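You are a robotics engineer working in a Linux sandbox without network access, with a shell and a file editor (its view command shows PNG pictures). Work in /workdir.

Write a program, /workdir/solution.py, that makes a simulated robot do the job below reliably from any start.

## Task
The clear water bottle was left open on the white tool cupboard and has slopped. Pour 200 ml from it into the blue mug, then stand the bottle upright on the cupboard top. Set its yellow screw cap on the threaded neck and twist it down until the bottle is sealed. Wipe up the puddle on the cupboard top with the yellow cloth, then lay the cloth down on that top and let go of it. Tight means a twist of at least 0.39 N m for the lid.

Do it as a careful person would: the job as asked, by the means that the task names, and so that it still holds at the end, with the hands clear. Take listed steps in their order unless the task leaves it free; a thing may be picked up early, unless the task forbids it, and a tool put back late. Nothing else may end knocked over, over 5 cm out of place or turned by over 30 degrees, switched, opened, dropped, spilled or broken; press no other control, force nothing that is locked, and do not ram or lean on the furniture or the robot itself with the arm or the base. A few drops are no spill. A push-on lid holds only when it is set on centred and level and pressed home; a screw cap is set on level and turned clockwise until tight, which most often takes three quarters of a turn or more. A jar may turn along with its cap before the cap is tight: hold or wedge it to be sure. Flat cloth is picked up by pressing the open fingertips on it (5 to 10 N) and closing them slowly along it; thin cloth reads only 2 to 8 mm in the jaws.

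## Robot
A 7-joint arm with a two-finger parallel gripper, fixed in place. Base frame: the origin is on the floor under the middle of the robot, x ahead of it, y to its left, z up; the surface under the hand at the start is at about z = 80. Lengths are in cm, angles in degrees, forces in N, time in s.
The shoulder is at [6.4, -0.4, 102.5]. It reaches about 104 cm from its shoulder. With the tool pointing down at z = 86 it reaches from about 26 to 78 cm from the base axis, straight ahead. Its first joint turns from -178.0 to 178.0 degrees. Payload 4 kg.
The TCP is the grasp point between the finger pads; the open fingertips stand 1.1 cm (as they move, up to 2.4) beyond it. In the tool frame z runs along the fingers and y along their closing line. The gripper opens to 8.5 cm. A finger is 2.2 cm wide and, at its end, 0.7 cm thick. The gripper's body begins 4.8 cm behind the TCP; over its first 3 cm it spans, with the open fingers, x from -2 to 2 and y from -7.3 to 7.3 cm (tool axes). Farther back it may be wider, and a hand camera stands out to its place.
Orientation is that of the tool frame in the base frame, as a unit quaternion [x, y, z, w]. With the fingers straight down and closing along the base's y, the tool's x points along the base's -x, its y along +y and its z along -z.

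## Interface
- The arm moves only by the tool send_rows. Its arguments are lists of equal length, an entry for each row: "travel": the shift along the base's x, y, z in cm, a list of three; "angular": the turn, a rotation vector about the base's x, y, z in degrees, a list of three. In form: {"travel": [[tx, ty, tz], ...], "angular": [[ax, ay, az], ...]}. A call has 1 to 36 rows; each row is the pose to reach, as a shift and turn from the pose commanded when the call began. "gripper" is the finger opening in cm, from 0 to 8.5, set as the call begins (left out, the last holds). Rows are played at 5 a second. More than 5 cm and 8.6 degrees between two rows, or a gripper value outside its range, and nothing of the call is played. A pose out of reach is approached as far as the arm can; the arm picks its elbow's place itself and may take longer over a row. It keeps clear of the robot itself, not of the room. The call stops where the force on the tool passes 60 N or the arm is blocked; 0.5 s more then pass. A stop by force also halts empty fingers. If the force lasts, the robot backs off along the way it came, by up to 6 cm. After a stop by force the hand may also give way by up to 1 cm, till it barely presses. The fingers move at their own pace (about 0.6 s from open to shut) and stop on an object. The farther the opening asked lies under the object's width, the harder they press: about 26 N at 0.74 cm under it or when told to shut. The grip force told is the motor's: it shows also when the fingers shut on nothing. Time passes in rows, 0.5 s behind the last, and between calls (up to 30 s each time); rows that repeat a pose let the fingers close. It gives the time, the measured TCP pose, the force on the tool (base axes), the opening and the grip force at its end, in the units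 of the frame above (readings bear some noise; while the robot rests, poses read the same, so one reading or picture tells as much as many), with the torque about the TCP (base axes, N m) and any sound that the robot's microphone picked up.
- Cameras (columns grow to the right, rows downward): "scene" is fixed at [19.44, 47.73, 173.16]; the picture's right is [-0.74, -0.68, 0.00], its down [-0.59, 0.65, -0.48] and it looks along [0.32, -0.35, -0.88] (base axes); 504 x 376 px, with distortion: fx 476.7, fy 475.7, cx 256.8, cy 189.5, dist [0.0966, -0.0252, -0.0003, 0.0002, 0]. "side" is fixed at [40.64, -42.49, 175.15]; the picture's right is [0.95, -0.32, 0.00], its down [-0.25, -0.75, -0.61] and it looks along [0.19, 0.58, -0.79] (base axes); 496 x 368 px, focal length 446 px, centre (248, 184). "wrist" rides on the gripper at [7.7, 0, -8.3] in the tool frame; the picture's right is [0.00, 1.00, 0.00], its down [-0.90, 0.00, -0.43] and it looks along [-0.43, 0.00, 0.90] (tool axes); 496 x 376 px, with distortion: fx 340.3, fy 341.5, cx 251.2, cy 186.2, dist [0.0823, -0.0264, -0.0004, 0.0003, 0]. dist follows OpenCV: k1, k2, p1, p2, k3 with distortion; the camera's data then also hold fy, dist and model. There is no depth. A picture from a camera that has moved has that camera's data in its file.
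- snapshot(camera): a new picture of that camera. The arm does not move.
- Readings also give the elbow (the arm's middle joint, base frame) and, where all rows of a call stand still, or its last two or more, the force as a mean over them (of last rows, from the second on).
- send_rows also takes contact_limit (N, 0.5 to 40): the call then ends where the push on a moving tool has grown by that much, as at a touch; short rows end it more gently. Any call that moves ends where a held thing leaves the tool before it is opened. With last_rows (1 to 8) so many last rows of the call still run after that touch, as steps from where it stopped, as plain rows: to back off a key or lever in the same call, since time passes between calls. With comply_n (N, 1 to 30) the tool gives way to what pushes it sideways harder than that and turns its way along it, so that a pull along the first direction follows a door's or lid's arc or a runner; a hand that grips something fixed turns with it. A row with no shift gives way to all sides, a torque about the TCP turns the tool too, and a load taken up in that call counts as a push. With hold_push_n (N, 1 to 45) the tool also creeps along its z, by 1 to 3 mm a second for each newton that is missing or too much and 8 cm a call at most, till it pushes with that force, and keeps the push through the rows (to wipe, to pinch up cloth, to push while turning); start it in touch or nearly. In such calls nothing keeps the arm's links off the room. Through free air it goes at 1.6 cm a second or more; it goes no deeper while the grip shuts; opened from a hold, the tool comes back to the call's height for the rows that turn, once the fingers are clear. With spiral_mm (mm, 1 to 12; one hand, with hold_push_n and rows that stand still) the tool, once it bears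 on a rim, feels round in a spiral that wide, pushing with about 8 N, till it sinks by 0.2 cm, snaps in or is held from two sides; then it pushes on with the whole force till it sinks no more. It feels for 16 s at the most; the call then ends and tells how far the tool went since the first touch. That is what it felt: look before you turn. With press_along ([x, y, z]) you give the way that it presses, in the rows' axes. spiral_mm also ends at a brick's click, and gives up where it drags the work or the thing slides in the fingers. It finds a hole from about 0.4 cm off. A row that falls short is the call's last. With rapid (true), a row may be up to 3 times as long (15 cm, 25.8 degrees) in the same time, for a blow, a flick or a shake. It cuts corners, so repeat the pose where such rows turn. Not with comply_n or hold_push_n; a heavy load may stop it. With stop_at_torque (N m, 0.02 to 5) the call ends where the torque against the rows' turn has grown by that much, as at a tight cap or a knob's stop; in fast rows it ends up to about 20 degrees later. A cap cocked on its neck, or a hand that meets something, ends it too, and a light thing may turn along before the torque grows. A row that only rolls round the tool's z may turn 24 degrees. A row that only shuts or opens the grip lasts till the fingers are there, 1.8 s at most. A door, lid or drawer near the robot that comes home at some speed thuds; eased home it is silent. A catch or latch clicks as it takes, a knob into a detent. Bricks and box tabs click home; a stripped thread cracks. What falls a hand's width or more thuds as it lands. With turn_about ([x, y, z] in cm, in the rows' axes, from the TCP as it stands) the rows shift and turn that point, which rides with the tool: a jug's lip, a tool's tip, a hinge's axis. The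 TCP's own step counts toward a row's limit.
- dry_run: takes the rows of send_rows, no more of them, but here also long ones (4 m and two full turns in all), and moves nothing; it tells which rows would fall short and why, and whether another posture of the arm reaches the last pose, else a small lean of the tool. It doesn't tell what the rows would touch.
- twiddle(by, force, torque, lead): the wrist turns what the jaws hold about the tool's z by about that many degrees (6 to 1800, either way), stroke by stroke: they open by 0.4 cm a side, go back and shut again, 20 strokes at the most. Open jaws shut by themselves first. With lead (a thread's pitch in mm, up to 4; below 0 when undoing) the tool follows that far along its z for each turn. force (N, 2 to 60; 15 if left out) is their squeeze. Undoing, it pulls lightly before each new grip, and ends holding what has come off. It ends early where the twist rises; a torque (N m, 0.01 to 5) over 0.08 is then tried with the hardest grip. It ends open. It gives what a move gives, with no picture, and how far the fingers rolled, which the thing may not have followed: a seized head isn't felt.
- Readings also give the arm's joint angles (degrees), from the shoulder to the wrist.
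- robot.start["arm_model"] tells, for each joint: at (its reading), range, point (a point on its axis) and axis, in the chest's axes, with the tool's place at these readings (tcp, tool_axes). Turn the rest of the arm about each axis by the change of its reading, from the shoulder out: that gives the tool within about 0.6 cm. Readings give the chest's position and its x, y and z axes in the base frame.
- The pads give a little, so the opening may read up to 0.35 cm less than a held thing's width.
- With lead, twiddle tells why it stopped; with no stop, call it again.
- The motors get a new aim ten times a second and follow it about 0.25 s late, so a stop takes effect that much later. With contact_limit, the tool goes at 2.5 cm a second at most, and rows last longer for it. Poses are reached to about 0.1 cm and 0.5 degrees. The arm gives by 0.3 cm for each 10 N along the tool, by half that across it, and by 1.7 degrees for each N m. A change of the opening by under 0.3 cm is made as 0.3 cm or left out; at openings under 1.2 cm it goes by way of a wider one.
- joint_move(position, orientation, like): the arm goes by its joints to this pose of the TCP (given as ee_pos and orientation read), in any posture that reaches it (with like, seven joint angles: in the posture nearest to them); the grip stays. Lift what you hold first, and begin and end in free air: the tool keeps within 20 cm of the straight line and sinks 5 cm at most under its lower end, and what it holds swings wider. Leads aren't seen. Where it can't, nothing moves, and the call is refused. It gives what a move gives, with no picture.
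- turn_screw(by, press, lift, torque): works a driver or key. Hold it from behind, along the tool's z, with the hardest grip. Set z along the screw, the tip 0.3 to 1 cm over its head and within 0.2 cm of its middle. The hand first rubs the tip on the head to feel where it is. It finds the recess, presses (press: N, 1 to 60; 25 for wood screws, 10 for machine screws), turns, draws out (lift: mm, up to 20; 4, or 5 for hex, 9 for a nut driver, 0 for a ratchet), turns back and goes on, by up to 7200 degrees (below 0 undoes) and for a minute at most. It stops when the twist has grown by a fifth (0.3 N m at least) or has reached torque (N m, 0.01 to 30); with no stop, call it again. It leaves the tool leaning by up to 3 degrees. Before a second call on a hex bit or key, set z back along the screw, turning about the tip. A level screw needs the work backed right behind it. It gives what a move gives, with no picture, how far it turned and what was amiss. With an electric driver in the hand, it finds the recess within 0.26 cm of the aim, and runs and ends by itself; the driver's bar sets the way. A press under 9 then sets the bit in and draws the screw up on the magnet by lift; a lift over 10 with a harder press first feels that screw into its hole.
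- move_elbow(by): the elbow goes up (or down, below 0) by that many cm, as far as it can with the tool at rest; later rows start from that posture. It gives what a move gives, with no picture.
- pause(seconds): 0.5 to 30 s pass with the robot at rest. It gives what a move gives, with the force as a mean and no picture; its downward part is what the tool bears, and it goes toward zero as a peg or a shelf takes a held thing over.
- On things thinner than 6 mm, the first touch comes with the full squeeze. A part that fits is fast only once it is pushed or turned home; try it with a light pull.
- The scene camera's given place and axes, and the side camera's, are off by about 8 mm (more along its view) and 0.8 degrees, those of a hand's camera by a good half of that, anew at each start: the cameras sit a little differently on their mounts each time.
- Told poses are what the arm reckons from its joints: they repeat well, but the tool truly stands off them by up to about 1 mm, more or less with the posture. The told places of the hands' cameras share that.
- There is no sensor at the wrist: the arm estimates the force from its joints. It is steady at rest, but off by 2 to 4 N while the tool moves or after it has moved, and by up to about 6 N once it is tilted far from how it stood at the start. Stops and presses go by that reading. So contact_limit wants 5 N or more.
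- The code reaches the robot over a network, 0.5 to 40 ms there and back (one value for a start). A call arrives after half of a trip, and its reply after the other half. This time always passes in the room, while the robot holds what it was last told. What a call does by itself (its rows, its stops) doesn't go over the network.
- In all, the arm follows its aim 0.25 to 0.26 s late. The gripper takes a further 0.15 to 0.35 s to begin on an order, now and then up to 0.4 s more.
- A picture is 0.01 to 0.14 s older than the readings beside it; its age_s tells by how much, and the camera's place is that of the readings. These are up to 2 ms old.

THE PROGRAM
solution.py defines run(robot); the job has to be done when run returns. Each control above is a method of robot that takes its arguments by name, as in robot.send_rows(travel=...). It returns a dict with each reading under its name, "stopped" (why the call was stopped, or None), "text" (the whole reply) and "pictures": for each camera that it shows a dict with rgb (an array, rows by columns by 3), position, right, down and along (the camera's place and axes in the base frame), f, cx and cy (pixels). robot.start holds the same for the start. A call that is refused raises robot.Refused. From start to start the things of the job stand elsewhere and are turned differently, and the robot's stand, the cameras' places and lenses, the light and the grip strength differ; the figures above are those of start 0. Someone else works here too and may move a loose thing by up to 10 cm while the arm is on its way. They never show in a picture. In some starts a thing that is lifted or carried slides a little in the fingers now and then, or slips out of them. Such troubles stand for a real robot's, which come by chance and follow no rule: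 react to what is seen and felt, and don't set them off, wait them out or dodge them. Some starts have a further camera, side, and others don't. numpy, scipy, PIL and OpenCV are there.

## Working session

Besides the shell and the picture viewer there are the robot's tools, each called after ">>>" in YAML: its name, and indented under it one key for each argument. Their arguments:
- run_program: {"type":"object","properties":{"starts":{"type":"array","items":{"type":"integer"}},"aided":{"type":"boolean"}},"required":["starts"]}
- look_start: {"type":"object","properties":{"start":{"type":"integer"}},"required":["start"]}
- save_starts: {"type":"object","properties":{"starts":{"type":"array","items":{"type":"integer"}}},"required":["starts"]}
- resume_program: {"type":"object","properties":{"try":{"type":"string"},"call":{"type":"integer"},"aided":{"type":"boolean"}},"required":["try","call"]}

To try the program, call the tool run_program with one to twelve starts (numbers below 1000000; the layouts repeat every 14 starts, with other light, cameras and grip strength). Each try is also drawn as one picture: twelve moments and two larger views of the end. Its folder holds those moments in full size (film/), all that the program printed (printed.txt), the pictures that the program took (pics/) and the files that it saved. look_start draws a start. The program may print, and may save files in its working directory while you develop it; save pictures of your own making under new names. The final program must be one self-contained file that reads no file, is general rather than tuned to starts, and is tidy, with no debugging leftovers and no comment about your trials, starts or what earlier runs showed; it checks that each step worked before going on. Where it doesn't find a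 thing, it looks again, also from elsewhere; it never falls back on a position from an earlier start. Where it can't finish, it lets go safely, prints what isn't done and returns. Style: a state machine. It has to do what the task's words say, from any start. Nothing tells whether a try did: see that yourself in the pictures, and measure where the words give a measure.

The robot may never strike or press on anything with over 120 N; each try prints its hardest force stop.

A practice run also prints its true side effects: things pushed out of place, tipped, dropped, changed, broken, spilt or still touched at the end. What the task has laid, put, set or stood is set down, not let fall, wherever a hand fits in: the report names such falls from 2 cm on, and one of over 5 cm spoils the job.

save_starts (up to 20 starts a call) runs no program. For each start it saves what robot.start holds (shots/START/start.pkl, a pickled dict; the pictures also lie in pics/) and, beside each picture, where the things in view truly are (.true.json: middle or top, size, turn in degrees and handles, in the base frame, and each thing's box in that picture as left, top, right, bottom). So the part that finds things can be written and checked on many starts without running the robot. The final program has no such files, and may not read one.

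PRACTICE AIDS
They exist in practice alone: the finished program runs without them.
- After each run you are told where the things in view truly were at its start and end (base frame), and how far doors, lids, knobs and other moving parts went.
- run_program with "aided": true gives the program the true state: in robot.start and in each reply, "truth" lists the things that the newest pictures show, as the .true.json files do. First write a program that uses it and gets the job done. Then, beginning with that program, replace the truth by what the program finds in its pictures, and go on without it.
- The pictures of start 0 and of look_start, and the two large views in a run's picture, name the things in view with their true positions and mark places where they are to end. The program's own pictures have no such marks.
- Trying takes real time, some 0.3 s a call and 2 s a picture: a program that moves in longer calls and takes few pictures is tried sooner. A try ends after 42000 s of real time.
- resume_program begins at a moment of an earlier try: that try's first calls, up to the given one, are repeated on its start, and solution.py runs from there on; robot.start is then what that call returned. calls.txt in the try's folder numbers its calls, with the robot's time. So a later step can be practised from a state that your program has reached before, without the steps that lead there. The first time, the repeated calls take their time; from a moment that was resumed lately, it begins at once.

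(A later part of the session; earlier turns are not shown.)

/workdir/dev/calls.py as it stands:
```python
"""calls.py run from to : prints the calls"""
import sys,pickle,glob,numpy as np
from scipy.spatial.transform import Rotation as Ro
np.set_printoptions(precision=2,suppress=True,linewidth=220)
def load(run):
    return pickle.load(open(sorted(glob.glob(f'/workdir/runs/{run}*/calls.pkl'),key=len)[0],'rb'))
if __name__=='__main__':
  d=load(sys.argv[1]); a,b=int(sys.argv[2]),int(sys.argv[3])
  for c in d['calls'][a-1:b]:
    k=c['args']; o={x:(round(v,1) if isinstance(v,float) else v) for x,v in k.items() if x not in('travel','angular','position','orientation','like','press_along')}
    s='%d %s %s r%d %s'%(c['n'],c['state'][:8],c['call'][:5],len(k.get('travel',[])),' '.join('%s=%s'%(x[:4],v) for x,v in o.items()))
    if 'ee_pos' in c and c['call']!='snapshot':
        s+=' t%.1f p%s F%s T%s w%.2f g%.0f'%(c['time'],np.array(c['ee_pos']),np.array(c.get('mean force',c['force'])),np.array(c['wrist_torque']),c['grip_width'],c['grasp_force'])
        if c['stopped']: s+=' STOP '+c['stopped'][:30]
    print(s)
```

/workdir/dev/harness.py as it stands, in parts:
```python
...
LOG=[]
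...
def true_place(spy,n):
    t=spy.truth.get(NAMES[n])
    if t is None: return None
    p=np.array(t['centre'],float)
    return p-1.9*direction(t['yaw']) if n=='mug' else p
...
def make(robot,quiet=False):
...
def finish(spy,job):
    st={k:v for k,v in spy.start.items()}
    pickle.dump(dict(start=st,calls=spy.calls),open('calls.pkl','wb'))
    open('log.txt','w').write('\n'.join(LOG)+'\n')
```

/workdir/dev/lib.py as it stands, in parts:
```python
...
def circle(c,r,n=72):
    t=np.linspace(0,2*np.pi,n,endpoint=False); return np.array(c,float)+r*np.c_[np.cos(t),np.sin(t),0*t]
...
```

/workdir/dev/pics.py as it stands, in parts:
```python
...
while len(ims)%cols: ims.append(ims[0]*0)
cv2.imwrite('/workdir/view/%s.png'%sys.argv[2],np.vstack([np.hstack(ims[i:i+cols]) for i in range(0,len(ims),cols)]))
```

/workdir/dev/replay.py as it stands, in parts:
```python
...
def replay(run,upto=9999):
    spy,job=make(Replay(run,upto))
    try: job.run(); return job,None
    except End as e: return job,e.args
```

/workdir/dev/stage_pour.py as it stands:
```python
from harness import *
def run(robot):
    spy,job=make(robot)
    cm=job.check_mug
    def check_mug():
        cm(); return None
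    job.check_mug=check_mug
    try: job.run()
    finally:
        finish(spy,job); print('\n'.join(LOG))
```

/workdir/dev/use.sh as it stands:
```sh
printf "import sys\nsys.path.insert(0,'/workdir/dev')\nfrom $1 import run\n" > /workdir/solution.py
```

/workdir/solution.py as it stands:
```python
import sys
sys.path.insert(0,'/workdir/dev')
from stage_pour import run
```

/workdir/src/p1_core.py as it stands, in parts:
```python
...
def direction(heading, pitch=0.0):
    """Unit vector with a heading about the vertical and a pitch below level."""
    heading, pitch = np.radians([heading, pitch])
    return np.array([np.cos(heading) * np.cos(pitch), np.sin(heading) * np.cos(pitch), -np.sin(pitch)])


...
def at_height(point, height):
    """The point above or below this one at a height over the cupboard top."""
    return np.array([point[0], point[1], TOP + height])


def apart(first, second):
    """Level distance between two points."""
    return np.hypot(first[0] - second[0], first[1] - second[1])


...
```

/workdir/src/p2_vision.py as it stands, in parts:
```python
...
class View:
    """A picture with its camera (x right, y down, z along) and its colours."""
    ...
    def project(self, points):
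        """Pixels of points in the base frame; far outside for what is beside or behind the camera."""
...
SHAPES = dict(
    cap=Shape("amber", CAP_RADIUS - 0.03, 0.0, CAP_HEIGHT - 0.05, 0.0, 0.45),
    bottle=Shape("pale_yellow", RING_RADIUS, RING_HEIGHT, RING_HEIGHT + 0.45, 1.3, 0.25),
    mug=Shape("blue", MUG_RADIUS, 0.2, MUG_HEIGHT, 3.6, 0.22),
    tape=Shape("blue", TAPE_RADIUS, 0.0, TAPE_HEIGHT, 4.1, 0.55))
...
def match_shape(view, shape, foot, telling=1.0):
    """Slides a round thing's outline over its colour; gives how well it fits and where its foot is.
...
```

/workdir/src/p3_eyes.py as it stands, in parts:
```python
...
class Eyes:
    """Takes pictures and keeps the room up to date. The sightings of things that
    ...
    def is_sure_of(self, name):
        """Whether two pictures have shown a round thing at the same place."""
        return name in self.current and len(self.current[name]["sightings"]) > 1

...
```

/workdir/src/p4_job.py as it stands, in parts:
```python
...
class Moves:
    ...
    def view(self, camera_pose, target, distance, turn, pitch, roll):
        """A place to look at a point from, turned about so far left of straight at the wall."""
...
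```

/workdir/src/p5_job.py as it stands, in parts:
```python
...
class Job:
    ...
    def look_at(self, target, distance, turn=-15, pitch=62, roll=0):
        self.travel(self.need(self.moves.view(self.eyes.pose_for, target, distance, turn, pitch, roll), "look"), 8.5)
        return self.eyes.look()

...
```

>>> run_program:
  starts: [3010,3014]
  aided: true

```text
start 3010: the program ran to its end; ended at 136 s after 96 calls; force stops 0; side effects: spilled 171 ml or g; something was spilt; picture: runs/075_start3010/film.png
truly, at the start (base frame, cm): water bottle middle [65.1, 31.9, 90.6], turned 70.0 degrees; mug middle [52.3, 46.0, 84.7], turned -53.0 degrees; tool cupboard top top [64.8, 11.0, 80.0], turned -45.0 degrees; microfibre cloth middle [42.5, 23.0, 80.3], its own corners [[58.9, 22.7, 80.5], [43.4, 38.9, 80.3], [27.0, 23.4, 80.4], [42.4, 7.2, 80.3]], 100% lying open; top left parts cabinet drawer middle [72.5, 18.2, 103.4], slid to 0.0 (shut 0.0, open 12.5); lid middle [58.7, 10.6, 80.6], turned 135.0 degrees
truly, at the end (base frame, cm): water bottle middle [59.4, 28.3, 90.6], turned -31.0 degrees; mug middle [52.3, 46.0, 84.7], turned -53.0 degrees; tool cupboard top top [64.8, 11.0, 80.0], turned -45.0 degrees; microfibre cloth middle [42.5, 23.0, 80.3], its own corners [[58.9, 22.7, 80.5], [43.5, 38.9, 80.3], [27.0, 23.4, 80.4], [42.4, 7.2, 80.3]], 100% lying open; middle left parts cabinet drawer middle [72.5, 18.2, 93.7], slid to 0.0 (shut 0.0, open 12.5); top left parts cabinet drawer middle [72.5, 18.2, 103.4], slid to 0.0 (shut 0.0, open 12.5); lid middle [58.7, 10.6, 80.6], turned 135.0 degrees; bottom left parts cabinet drawer middle [72.5, 18.2, 84.0], slid to 0.0 (shut 0.0, open 12.5); middle second parts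 cabinet drawer middle [79.4, 11.3, 93.7], slid to 0.0 (shut 0.0, open 12.5); top second parts cabinet drawer middle [79.4, 11.3, 103.4], slid to 0.0 (shut 0.0, open 12.5); washer middle [78.6, 8.8, 91.0], turned -110.0 degrees; bottom second parts cabinet drawer middle [79.4, 11.3, 84.0], slid to 0.0 (shut 0.0, open 12.5)
truly, parts that move: top left parts cabinet drawer slides from 0 (shut) to 125 (open) mm: 0 at the start, 0 to 0 on the way, 0 at the end; top second parts cabinet drawer slides from 0 (shut) to 125 (open) mm: 0 at the start, 0 to 0 on the way, 0 at the end; middle left parts cabinet drawer slides from 0 (shut) to 125 (open) mm: 0 at the start, 0 to 0 on the way, 0 at the end; middle second parts cabinet drawer slides from 0 (shut) to 125 (open) mm: 0 at the start, 0 to 0 on the way, 0 at the end; top third parts cabinet drawer slides from 0 (shut) to 125 (open) mm: 0 at the start, 0 to 0 on the way, 0 at the end; bottom left parts cabinet drawer slides from 0 (shut) to 125 (open) mm: 0 at the start, 0 to 0 on the way, 0 at the end; middle third parts cabinet drawer slides from 0 (shut) to 125 (open) mm: 0 at the start, 0 to 0 on the way, 0 at the end; bottom second parts cabinet drawer slides from 0 (shut) to 125 (open) mm: 0 at the start, 0 to 0 on the way, 0 at the end
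Not done: pour the water, stand the bottle up, seal the bottle, wipe up the puddle, lay the cloth down.
survey #1-14 t=23 cpu=3 | cap 0.23 mug 7.14 tape 0.26 bottle 0.15
take_bottle #15-24 t=38 cpu=0 | cap 0.20 mug 7.19 tape 0.24 tilt 0 grip 10.5 inhand [0.04 0.02 0.11]
   flow poured 174 fill 366
pour #25-42 t=60 cpu=1 | cap 0.20 mug 7.19 tape 0.24 ML 174 left 192 inhand [-0.21  0.01 -0.24]
stand_bottle #43-48 t=68 cpu=0 | cap 0.20 mug 7.19 tape 0.24 bottle 0.71 tilt 5 grip 10.5
take_bottle #49-57 t=79 cpu=1 | cap 0.23 mug 7.12 tape 0.25 tilt 15 grip 10.5 inhand [-0.17  0.07 -1.18]
stand_bottle #58-65 t=90 cpu=1 | cap 0.23 mug 7.12 tape 0.25 bottle 0.10 tilt 0 grip 10.5
take_bottle #66-74 t=100 cpu=1 | cap 0.23 mug 7.13 tape 0.24 tilt 0 grip 10.5 inhand [ 0.2  -0.    0.94]
stand_bottle #75-83 t=110 cpu=1 | cap 0.23 mug 7.13 tape 0.24 bottle 0.12 tilt 0 grip 10.5
check_mug #84-96 t=135 cpu=2 | cap 0.24 mug 0.31 tape 0.24 bottle 0.78 ML 174 left 192

start 3014: the program ran to its end; ended at 90 s after 59 calls; force stops 0; side effects: mug was pushed out of place; picture: runs/075_start3014/film.png
truly, at the start (base frame, cm): water bottle middle [57.6, 32.0, 90.6], turned 70.0 degrees; mug middle [44.0, 38.8, 84.7], turned 140.0 degrees; tool cupboard top top [61.2, 7.5, 80.0], turned -45.0 degrees; microfibre cloth middle [39.0, 19.4, 80.3], its own corners [[55.3, 19.2, 80.5], [39.9, 35.4, 80.3], [23.4, 19.9, 80.4], [38.9, 3.7, 80.3]], 100% lying open; top left parts cabinet drawer middle [69.0, 14.6, 103.4], slid to 0.0 (shut 0.0, open 12.5); top second parts cabinet drawer middle [75.9, 7.8, 103.4], slid to 0.0 (shut 0.0, open 12.5); middle left parts cabinet drawer middle [69.0, 14.6, 93.7], slid to 0.0 (shut 0.0, open 12.5); nut middle [68.2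, 12.1, 91.3], turned -110.0 degrees; lid middle [55.2, 7.1, 80.6], turned 135.0 degrees; middle second parts cabinet drawer middle [75.9, 7.8, 93.7], slid to 0.0 (shut 0.0, open 12.5); washer middle [75.0, 5.2, 91.0], turned -110.0 degrees; top third parts cabinet drawer middle [82.7, 0.9, 103.4], slid to 0.0 (shut 0.0, open 12.5); bottom left parts cabinet drawer middle [69.0, 14.6, 84.0], slid to 0.0 (shut 0.0, open 12.5); nut middle [68.2, 12.1, 81.6], turned -110.0 degrees
truly, at the end (base frame, cm): water bottle middle [53.9, 28.3, 90.6], turned 87.0 degrees; mug middle [41.9, 43.9, 84.7], turned 104.0 degrees; tool cupboard top top [61.2, 7.5, 80.0], turned -45.0 degrees; microfibre cloth middle [39.0, 19.4, 80.3], its own corners [[55.3, 19.2, 80.5], [39.9, 35.4, 80.3], [23.4, 19.9, 80.4], [38.9, 3.7, 80.3]], 100% lying open; lid middle [55.2, 7.1, 80.6], turned 135.0 degrees; middle left parts cabinet drawer middle [69.0, 14.6, 93.7], slid to 0.0 (shut 0.0, open 12.5); bottom left parts cabinet drawer middle [69.0, 14.6, 84.0], slid to 0.0 (shut 0.0, open 12.5); top left parts cabinet drawer middle [69.0, 14.6, 103.4], slid to 0.0 (shut 0.0, open 12.5); middle second parts cabinet drawer middle [75.9, 7.8, 93.7], slid to 0.0 (shut 0.0, open 12.5); bottom second parts cabinet drawer middle [75.9, 7.8, 84.0], slid to 0.0 (shut 0.0, open 12.5)
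truly, parts that move: top left parts cabinet drawer slides from 0 (shut) to 125 (open) mm: 0 at the start, 0 to 0 on the way, 0 at the end; top second parts cabinet drawer slides from 0 (shut) to 125 (open) mm: 0 at the start, 0 to 0 on the way, 0 at the end; middle left parts cabinet drawer slides from 0 (shut) to 125 (open) mm: 0 at the start, 0 to 0 on the way, 0 at the end; middle second parts cabinet drawer slides from 0 (shut) to 125 (open) mm: 0 at the start, 0 to 0 on the way, 0 at the end; top third parts cabinet drawer slides from 0 (shut) to 125 (open) mm: 0 at the start, 0 to 0 on the way, 0 at the end; bottom left parts cabinet drawer slides from 0 (shut) to 125 (open) mm: 0 at the start, 0 to 0 on the way, 0 at the end; middle third parts cabinet drawer slides from 0 (shut) to 125 (open) mm: 0 at the start, 0 to 0 on the way, 0 at the end; bottom second parts cabinet drawer slides from 0 (shut) to 125 (open) mm: 0 at the start, 0 to 0 on the way, 0 at the end
Not done: pour the water, stand the bottle up, seal the bottle, wipe up the puddle, lay the cloth down.
survey #1-10 t=21 cpu=2 | cap 0.23 bottle 0.57 mug 5.27 tape 0.69
take_bottle #11-20 t=37 cpu=0 | cap 0.21 mug 5.24 tape 0.57 tilt 0 grip 10.5 inhand [ 0.03  0.01 -0.19]
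pour #21-34 t=53 cpu=1 | cap 0.21 mug 2.61 tape 0.57 ML 0 left 365 inhand [-0.03 -0.   -0.29]
stand_bottle #35-44 t=66 cpu=0 | cap 0.21 mug 2.61 tape 0.57 bottle 0.55 tilt 0 grip 10.5
check_mug #45-59 t=90 cpu=2 | cap 0.09 mug 0.14 tape 0.38 bottle 0.30 ML 0 left 365
```

```bash
cd /workdir && cp solution_074.py solution.py && cat dev/replay.py; cd dev; cat > t_surv.py <<'EOF'
"""t_surv.py run upto name: replays the survey's pictures through the eyes and draws the mug found"""
import sys,pickle,glob; sys.path[:0]=['/workdir/src','/workdir/dev']
from harness import *
from calls import load
d=load(sys.argv[1])
for c in d['calls'][:int(sys.argv[2])]:
    if c['call']=='snapshot': print(c['n'],c['args'],c['state'],{k:np.round(v['centre'],1).tolist() for k,v in c['truth'].items() if k in('mug',)})
EOF
python3 t_surv.py 075_start3010 32; python3 t_surv.py 075_start3014 34
```

```text
"""replays the recorded replies of a run to the present program"""
import sys,pickle; sys.path[:0]=['/workdir/src','/workdir/dev']
from harness import *
class End(BaseException): pass
class Replay:
    class Refused(Exception): pass
    def __init__(s,run,upto=9999):
        d=pickle.load(open(f'/workdir/runs/{run}/calls.pkl','rb')); s.start=d['start']; s.calls=d['calls'][:upto]; s.i=0
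    def __getattr__(s,name):
        def f(**k):
            if s.i>=len(s.calls) or s.calls[s.i]['call']!=name: raise End(name,k)
            c=dict(s.calls[s.i]); s.i+=1
            if 'refused' in c: raise s.Refused(c['refused'])
            if name=='snapshot': c['pictures']={k['camera']:c['pic']}
            c['truth']=list(c['truth'].values())
            return c
        return f
def replay(run,upto=9999):
    spy,job=make(Replay(run,upto))
    try: job.run(); return job,None
    except End as e: return job,e.args
2 {'camera': 'wrist'} survey {'mug': [52.3, 46.0, 84.7]}
4 {'camera': 'wrist'} survey {'mug': [52.3, 46.0, 84.7]}
6 {'camera': 'wrist'} survey {'mug': [52.3, 46.0, 84.7]}
8 {'camera': 'wrist'} survey {'mug': [52.3, 46.0, 84.7]}
10 {'camera': 'wrist'} survey {'mug': [52.3, 46.0, 84.7]}
12 {'camera': 'wrist'} survey {'mug': [52.3, 46.0, 84.7]}
13 {'camera': 'scene'} survey {'mug': [52.3, 46.0, 84.7]}
14 {'camera': 'side'} survey {'mug': [52.3, 46.0, 84.7]}
17 {'camera': 'wrist'} take_bottle {'mug': [52.3, 46.0, 84.7]}
22 {'camera': 'wrist'} take_bottle {'mug': [52.3, 46.0, 84.7]}
24 {'camera': 'wrist'} take_bottle {'mug': [52.3, 46.0, 84.7]}
26 {'camera': 'wrist'} pour {'mug': [52.3, 46.0, 84.7]}
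28 {'camera': 'wrist'} pour {'mug': [52.3, 46.0, 84.7]}
29 {'camera': 'scene'} pour {'mug': [52.3, 46.0, 84.7]}
30 {'camera': 'side'} pour {'mug': [52.3, 46.0, 84.7]}
2 {'camera': 'wrist'} survey {'mug': [44.0, 38.8, 84.7]}
4 {'camera': 'wrist'} survey {'mug': [44.0, 38.8, 84.7]}
6 {'camera': 'wrist'} survey {'mug': [44.0, 38.8, 84.7]}
8 {'camera': 'wrist'} survey {'mug': [44.0, 38.8, 84.7]}
9 {'camera': 'scene'} survey {'mug': [44.0, 38.8, 84.7]}
10 {'camera': 'side'} survey {'mug': [44.0, 38.8, 84.7]}
13 {'camera': 'wrist'} take_bottle {'mug': [44.0, 38.8, 84.7]}
18 {'camera': 'wrist'} take_bottle {'mug': [44.0, 38.8, 84.7]}
20 {'camera': 'wrist'} take_bottle {'mug': [44.0, 38.8, 84.7]}
22 {'camera': 'wrist'} pour {'mug': [44.0, 38.8, 84.7]}
24 {'camera': 'wrist'} pour {'mug': [42.2, 42.4, 84.7]}
26 {'camera': 'wrist'} pour {'mug': [41.9, 43.9, 84.7]}
28 {'camera': 'wrist'} pour {'mug': [41.9, 43.9, 84.7]}
30 {'camera': 'wrist'} pour {'mug': [41.9, 43.9, 84.7]}
31 {'camera': 'scene'} pour {'mug': [41.9, 43.9, 84.7]}
32 {'camera': 'side'} pour {'mug': [41.9, 43.9, 84.7]}
34 {'camera': 'wrist'} pour {'mug': [41.9, 43.9, 84.7]}
```

```bash
cd /workdir/dev && cat > t_surv.py <<'EOF'
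"""t_surv.py run upto name: replays and draws the round things found in each look"""
from replay import *
import p3_eyes as E
ims=[]
orig=E.Eyes.note
def note(s,view,skip=()):
    orig(s,view,skip)
    im=np.ascontiguousarray(np.clip(view.rgb,0,255).astype(np.uint8)[...,::-1])
    out=[]
    for n in('mug','tape'):
        if n in view.found:
            f=view.found[n]; sh=SHAPES[n]
            for h in(sh.low,sh.high): cv2.polylines(im,[np.int32(view.project(circle(at_height(f,h),sh.radius)))],True,(0,0,255) if n=='mug' else (0,255,0),1)
            t=true_place(s.robot,n)
            out.append('%s err %.2f fit %.2f'%(n,apart(f,t) if t is not None else -1,match_shape(view,sh,f)[0]))
    t=true_place(s.robot,'mug'); fit,f=match_shape(view,SHAPES['mug'],at_height(t,0))
    print(s.robot.n,out,'| from truth: fit %.2f err %.2f'%(fit,apart(f,t)),'sure',s.is_sure_of('mug'))
    cv2.putText(im,str(s.robot.n),(4,16),0,0.55,(0,0,255),2); ims.append(im)
E.Eyes.note=note
replay(sys.argv[1],int(sys.argv[2]))
while len(ims)%3: ims.append(ims[0]*0)
cv2.imwrite('/workdir/view/%s.png'%sys.argv[3],np.vstack([np.hstack(ims[i:i+3]) for i in range(0,len(ims),3)]))
EOF
mkdir -p ../view; python3 t_surv.py 075_start3010 14 a; python3 t_surv.py 075_start3014 14 b
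```

```text
2 ['mug err 0.46 fit 0.74'] | from truth: fit 0.74 err 0.46 sure False
4 ['tape err 0.60 fit 0.90'] | from truth: fit 0.00 err 0.00 sure False
6 [] | from truth: fit 0.00 err 0.39 sure False
8 ['mug err 0.40 fit 0.36'] | from truth: fit 0.36 err 0.42 sure True
10 ['mug err 2.64 fit 0.40'] | from truth: fit 0.40 err 2.78 sure False
12 ['mug err 7.14 fit 0.25'] | from truth: fit 0.18 err 0.33 sure False
2 ['mug err 0.32 fit 0.35'] | from truth: fit 0.35 err 0.33 sure False
4 ['tape err 0.15 fit 0.87'] | from truth: fit 0.00 err 0.00 sure False
6 ['mug err 4.71 fit 0.32'] | from truth: fit 0.27 err 0.38 sure False
8 ['mug err 5.51 fit 0.32'] | from truth: fit 0.28 err 4.47 sure True
13 [] | from truth: fit 0.00 err 1.45 sure True
```

View /workdir/view/a.png

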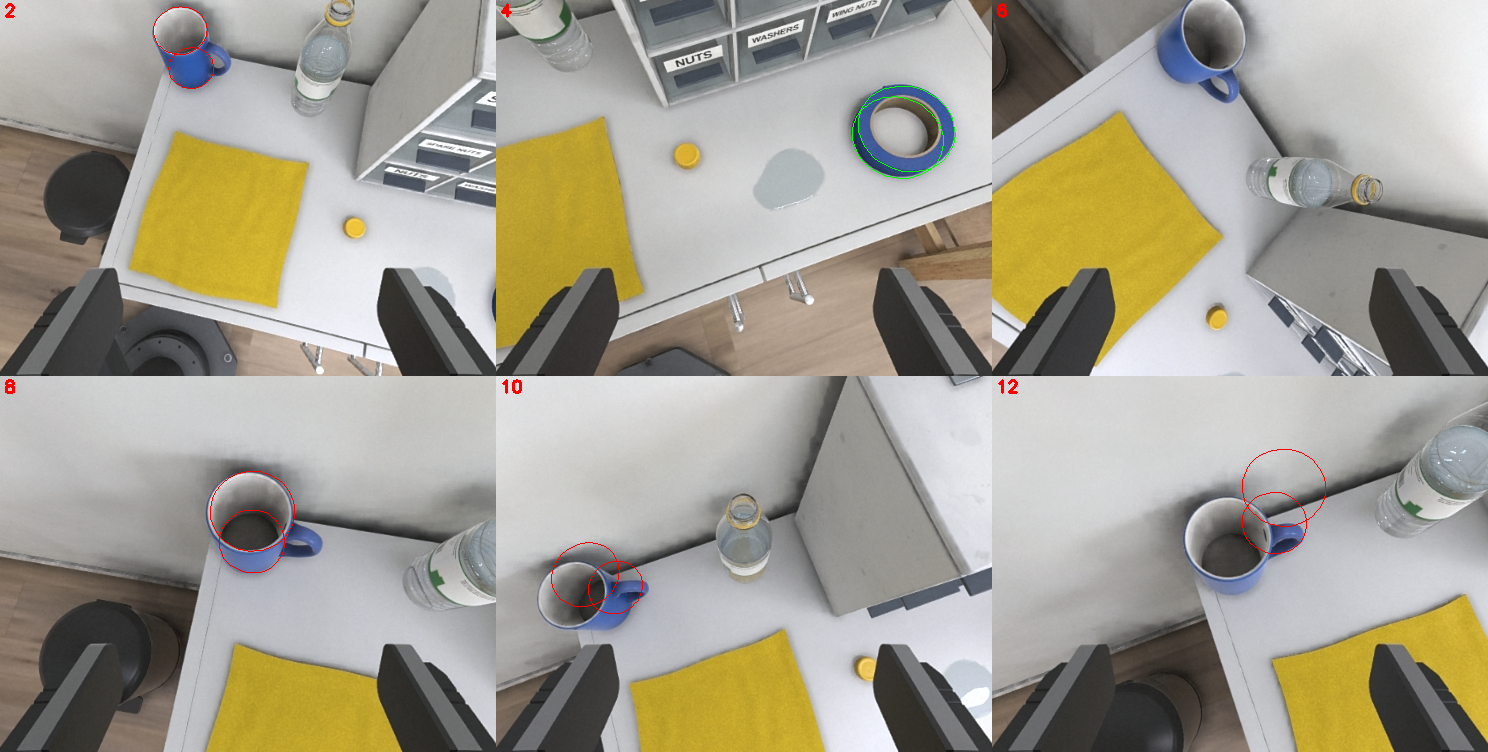

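View /workdir/view/b.png

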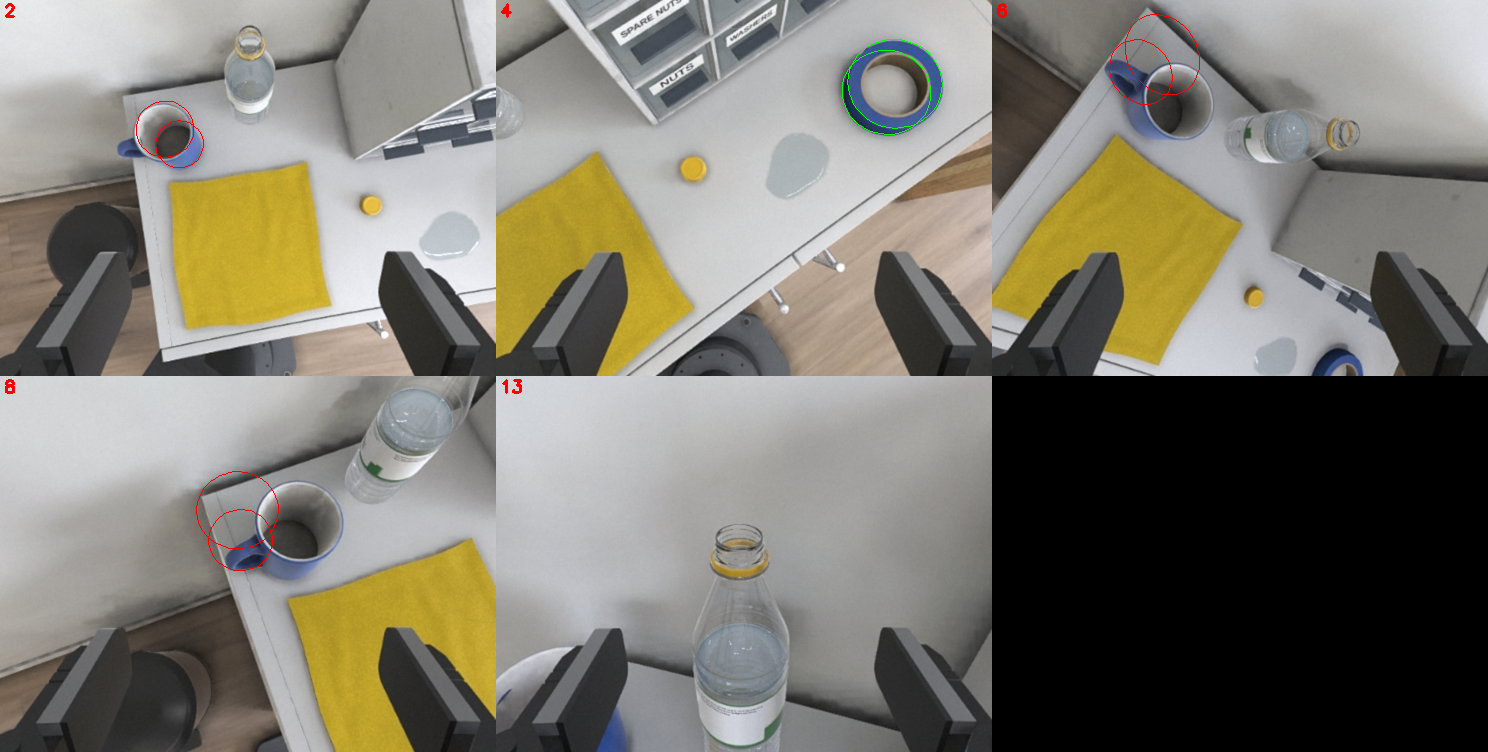

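```bash
cd /workdir; ls -la --time-style=full-iso dev/stage_pour.py runs/075_start3010/{log.txt,film.png,solution.py} runs/075_start3014/{log.txt,film.png,solution.py} | awk '{print $6,$7,$9}'; nproc; free -g | head -2; ls runs/*/calls.pkl | wc -l; du -shc runs/*/calls.pkl | tail -1; ls runs/*/calls.pkl | sed 's/runs.//;s/.calls.pkl//' | tr '\n' ' '; ls shots | wc -l; ls -d runs/*/pics | wc -l
```

```text
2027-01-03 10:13:01.881662010 dev/stage_pour.py
1970-01-01 00:00:00.000000000 runs/075_start3010/film.png
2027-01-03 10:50:55.549015566 runs/075_start3010/log.txt
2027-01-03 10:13:23.094866116 runs/075_start3010/solution.py
1970-01-01 00:00:00.000000000 runs/075_start3014/film.png
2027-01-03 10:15:02.394825221 runs/075_start3014/log.txt
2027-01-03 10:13:24.686559275 runs/075_start3014/solution.py
2
               total        used        free      shared  buff/cache   available
Mem:               3           0           3           0           0           3
72
1.2G	total
027_start0 027_start1 027_start2 027_start3 028_start0 028_start1 028_start2 028_start4 028_start5 028_start6 028_start7 028_start8 029_start0 030_start0 031_start0 031_start1 031_start2 032_start0 033_start0 034_start0 034_start1 034_start2 035_start3 035_start4 035_start5 037_start20 037_start21 037_start22 037_start23 037_start24 037_start25 037_start26 037_start27 037_start29 037_start3 037_start30 037_start31 038_start0 038_start3 039_start0 039_start2 039_start3 039_start6 042_start11 042_start20 042_start22 042_start26 042_start31 049_start4 049_start5 050_start5 051_start5 052_start43 052_start44 052_start49 052_start50 052_start52 052_start55 054_start1034 055_start1034 056_start1034 057_start1034 062_start2004 071_start2012 073_start0 073_start2009 073_start2012 073_start22 073_start4 073_start44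 075_start3010 075_start3014 20
2
```

```bash
cd /workdir/dev && cat > mk_mugset.py <<'EOF'
"""collects the wrist pictures that show the whole mug, with the truth"""
import sys,pickle,glob,os; sys.path[:0]=['/workdir/src','/workdir/dev']
from harness import *
os.makedirs('/workdir/mugset',exist_ok=True)
for f in sorted(glob.glob('/workdir/runs/*/calls.pkl')):
    run=f.split('/')[-2]; out=f'/workdir/mugset/{run}.pkl'
    if os.path.exists(out): continue
    try: d=pickle.load(open(f,'rb'))
    except Exception as e: print(run,e); continue
    items=[]; cs=d['calls']
    for c in cs:
        if c['call']!='snapshot' or c['args']['camera']!='wrist' or 'mug' not in c['truth'] or 'ee' not in c: continue
        t=c['truth']['mug']; p=at_height(np.array(t['centre'],float)-1.9*direction(t['yaw']),0)
        v=View(c['pic'])
        if (v.blue>0.4).sum()<25: continue
        if c['ee'][2]>5.4 and c['ee'][2]<6.45: continue
        items.append(dict(run=run,n=c['n'],state=c['state'],pic=c['pic'],ee=c['ee'],mug=p,yaw=t['yaw'],truth=c['truth']))
    pickle.dump(items,open(out,'wb')); print(run,len(items),flush=True)
EOF
(python3 mk_mugset.py > /tmp/mk.log 2>&1 &) ; cat > stage_survey.py <<'EOF'
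from harness import *
def run(robot):
    spy,job=make(robot)
    def take_bottle():
        t=at_height(true_place(spy,'mug'),5)
        job.look_at(t,36,-20,70); job.look_at(t,32,-20,52)
        return None
    job.take_bottle=take_bottle
    try: job.run()
    finally:
        finish(spy,job); print('\n'.join(LOG))
EOF
cd .. && sh dev/use.sh stage_survey
```

```text
(no output)
```

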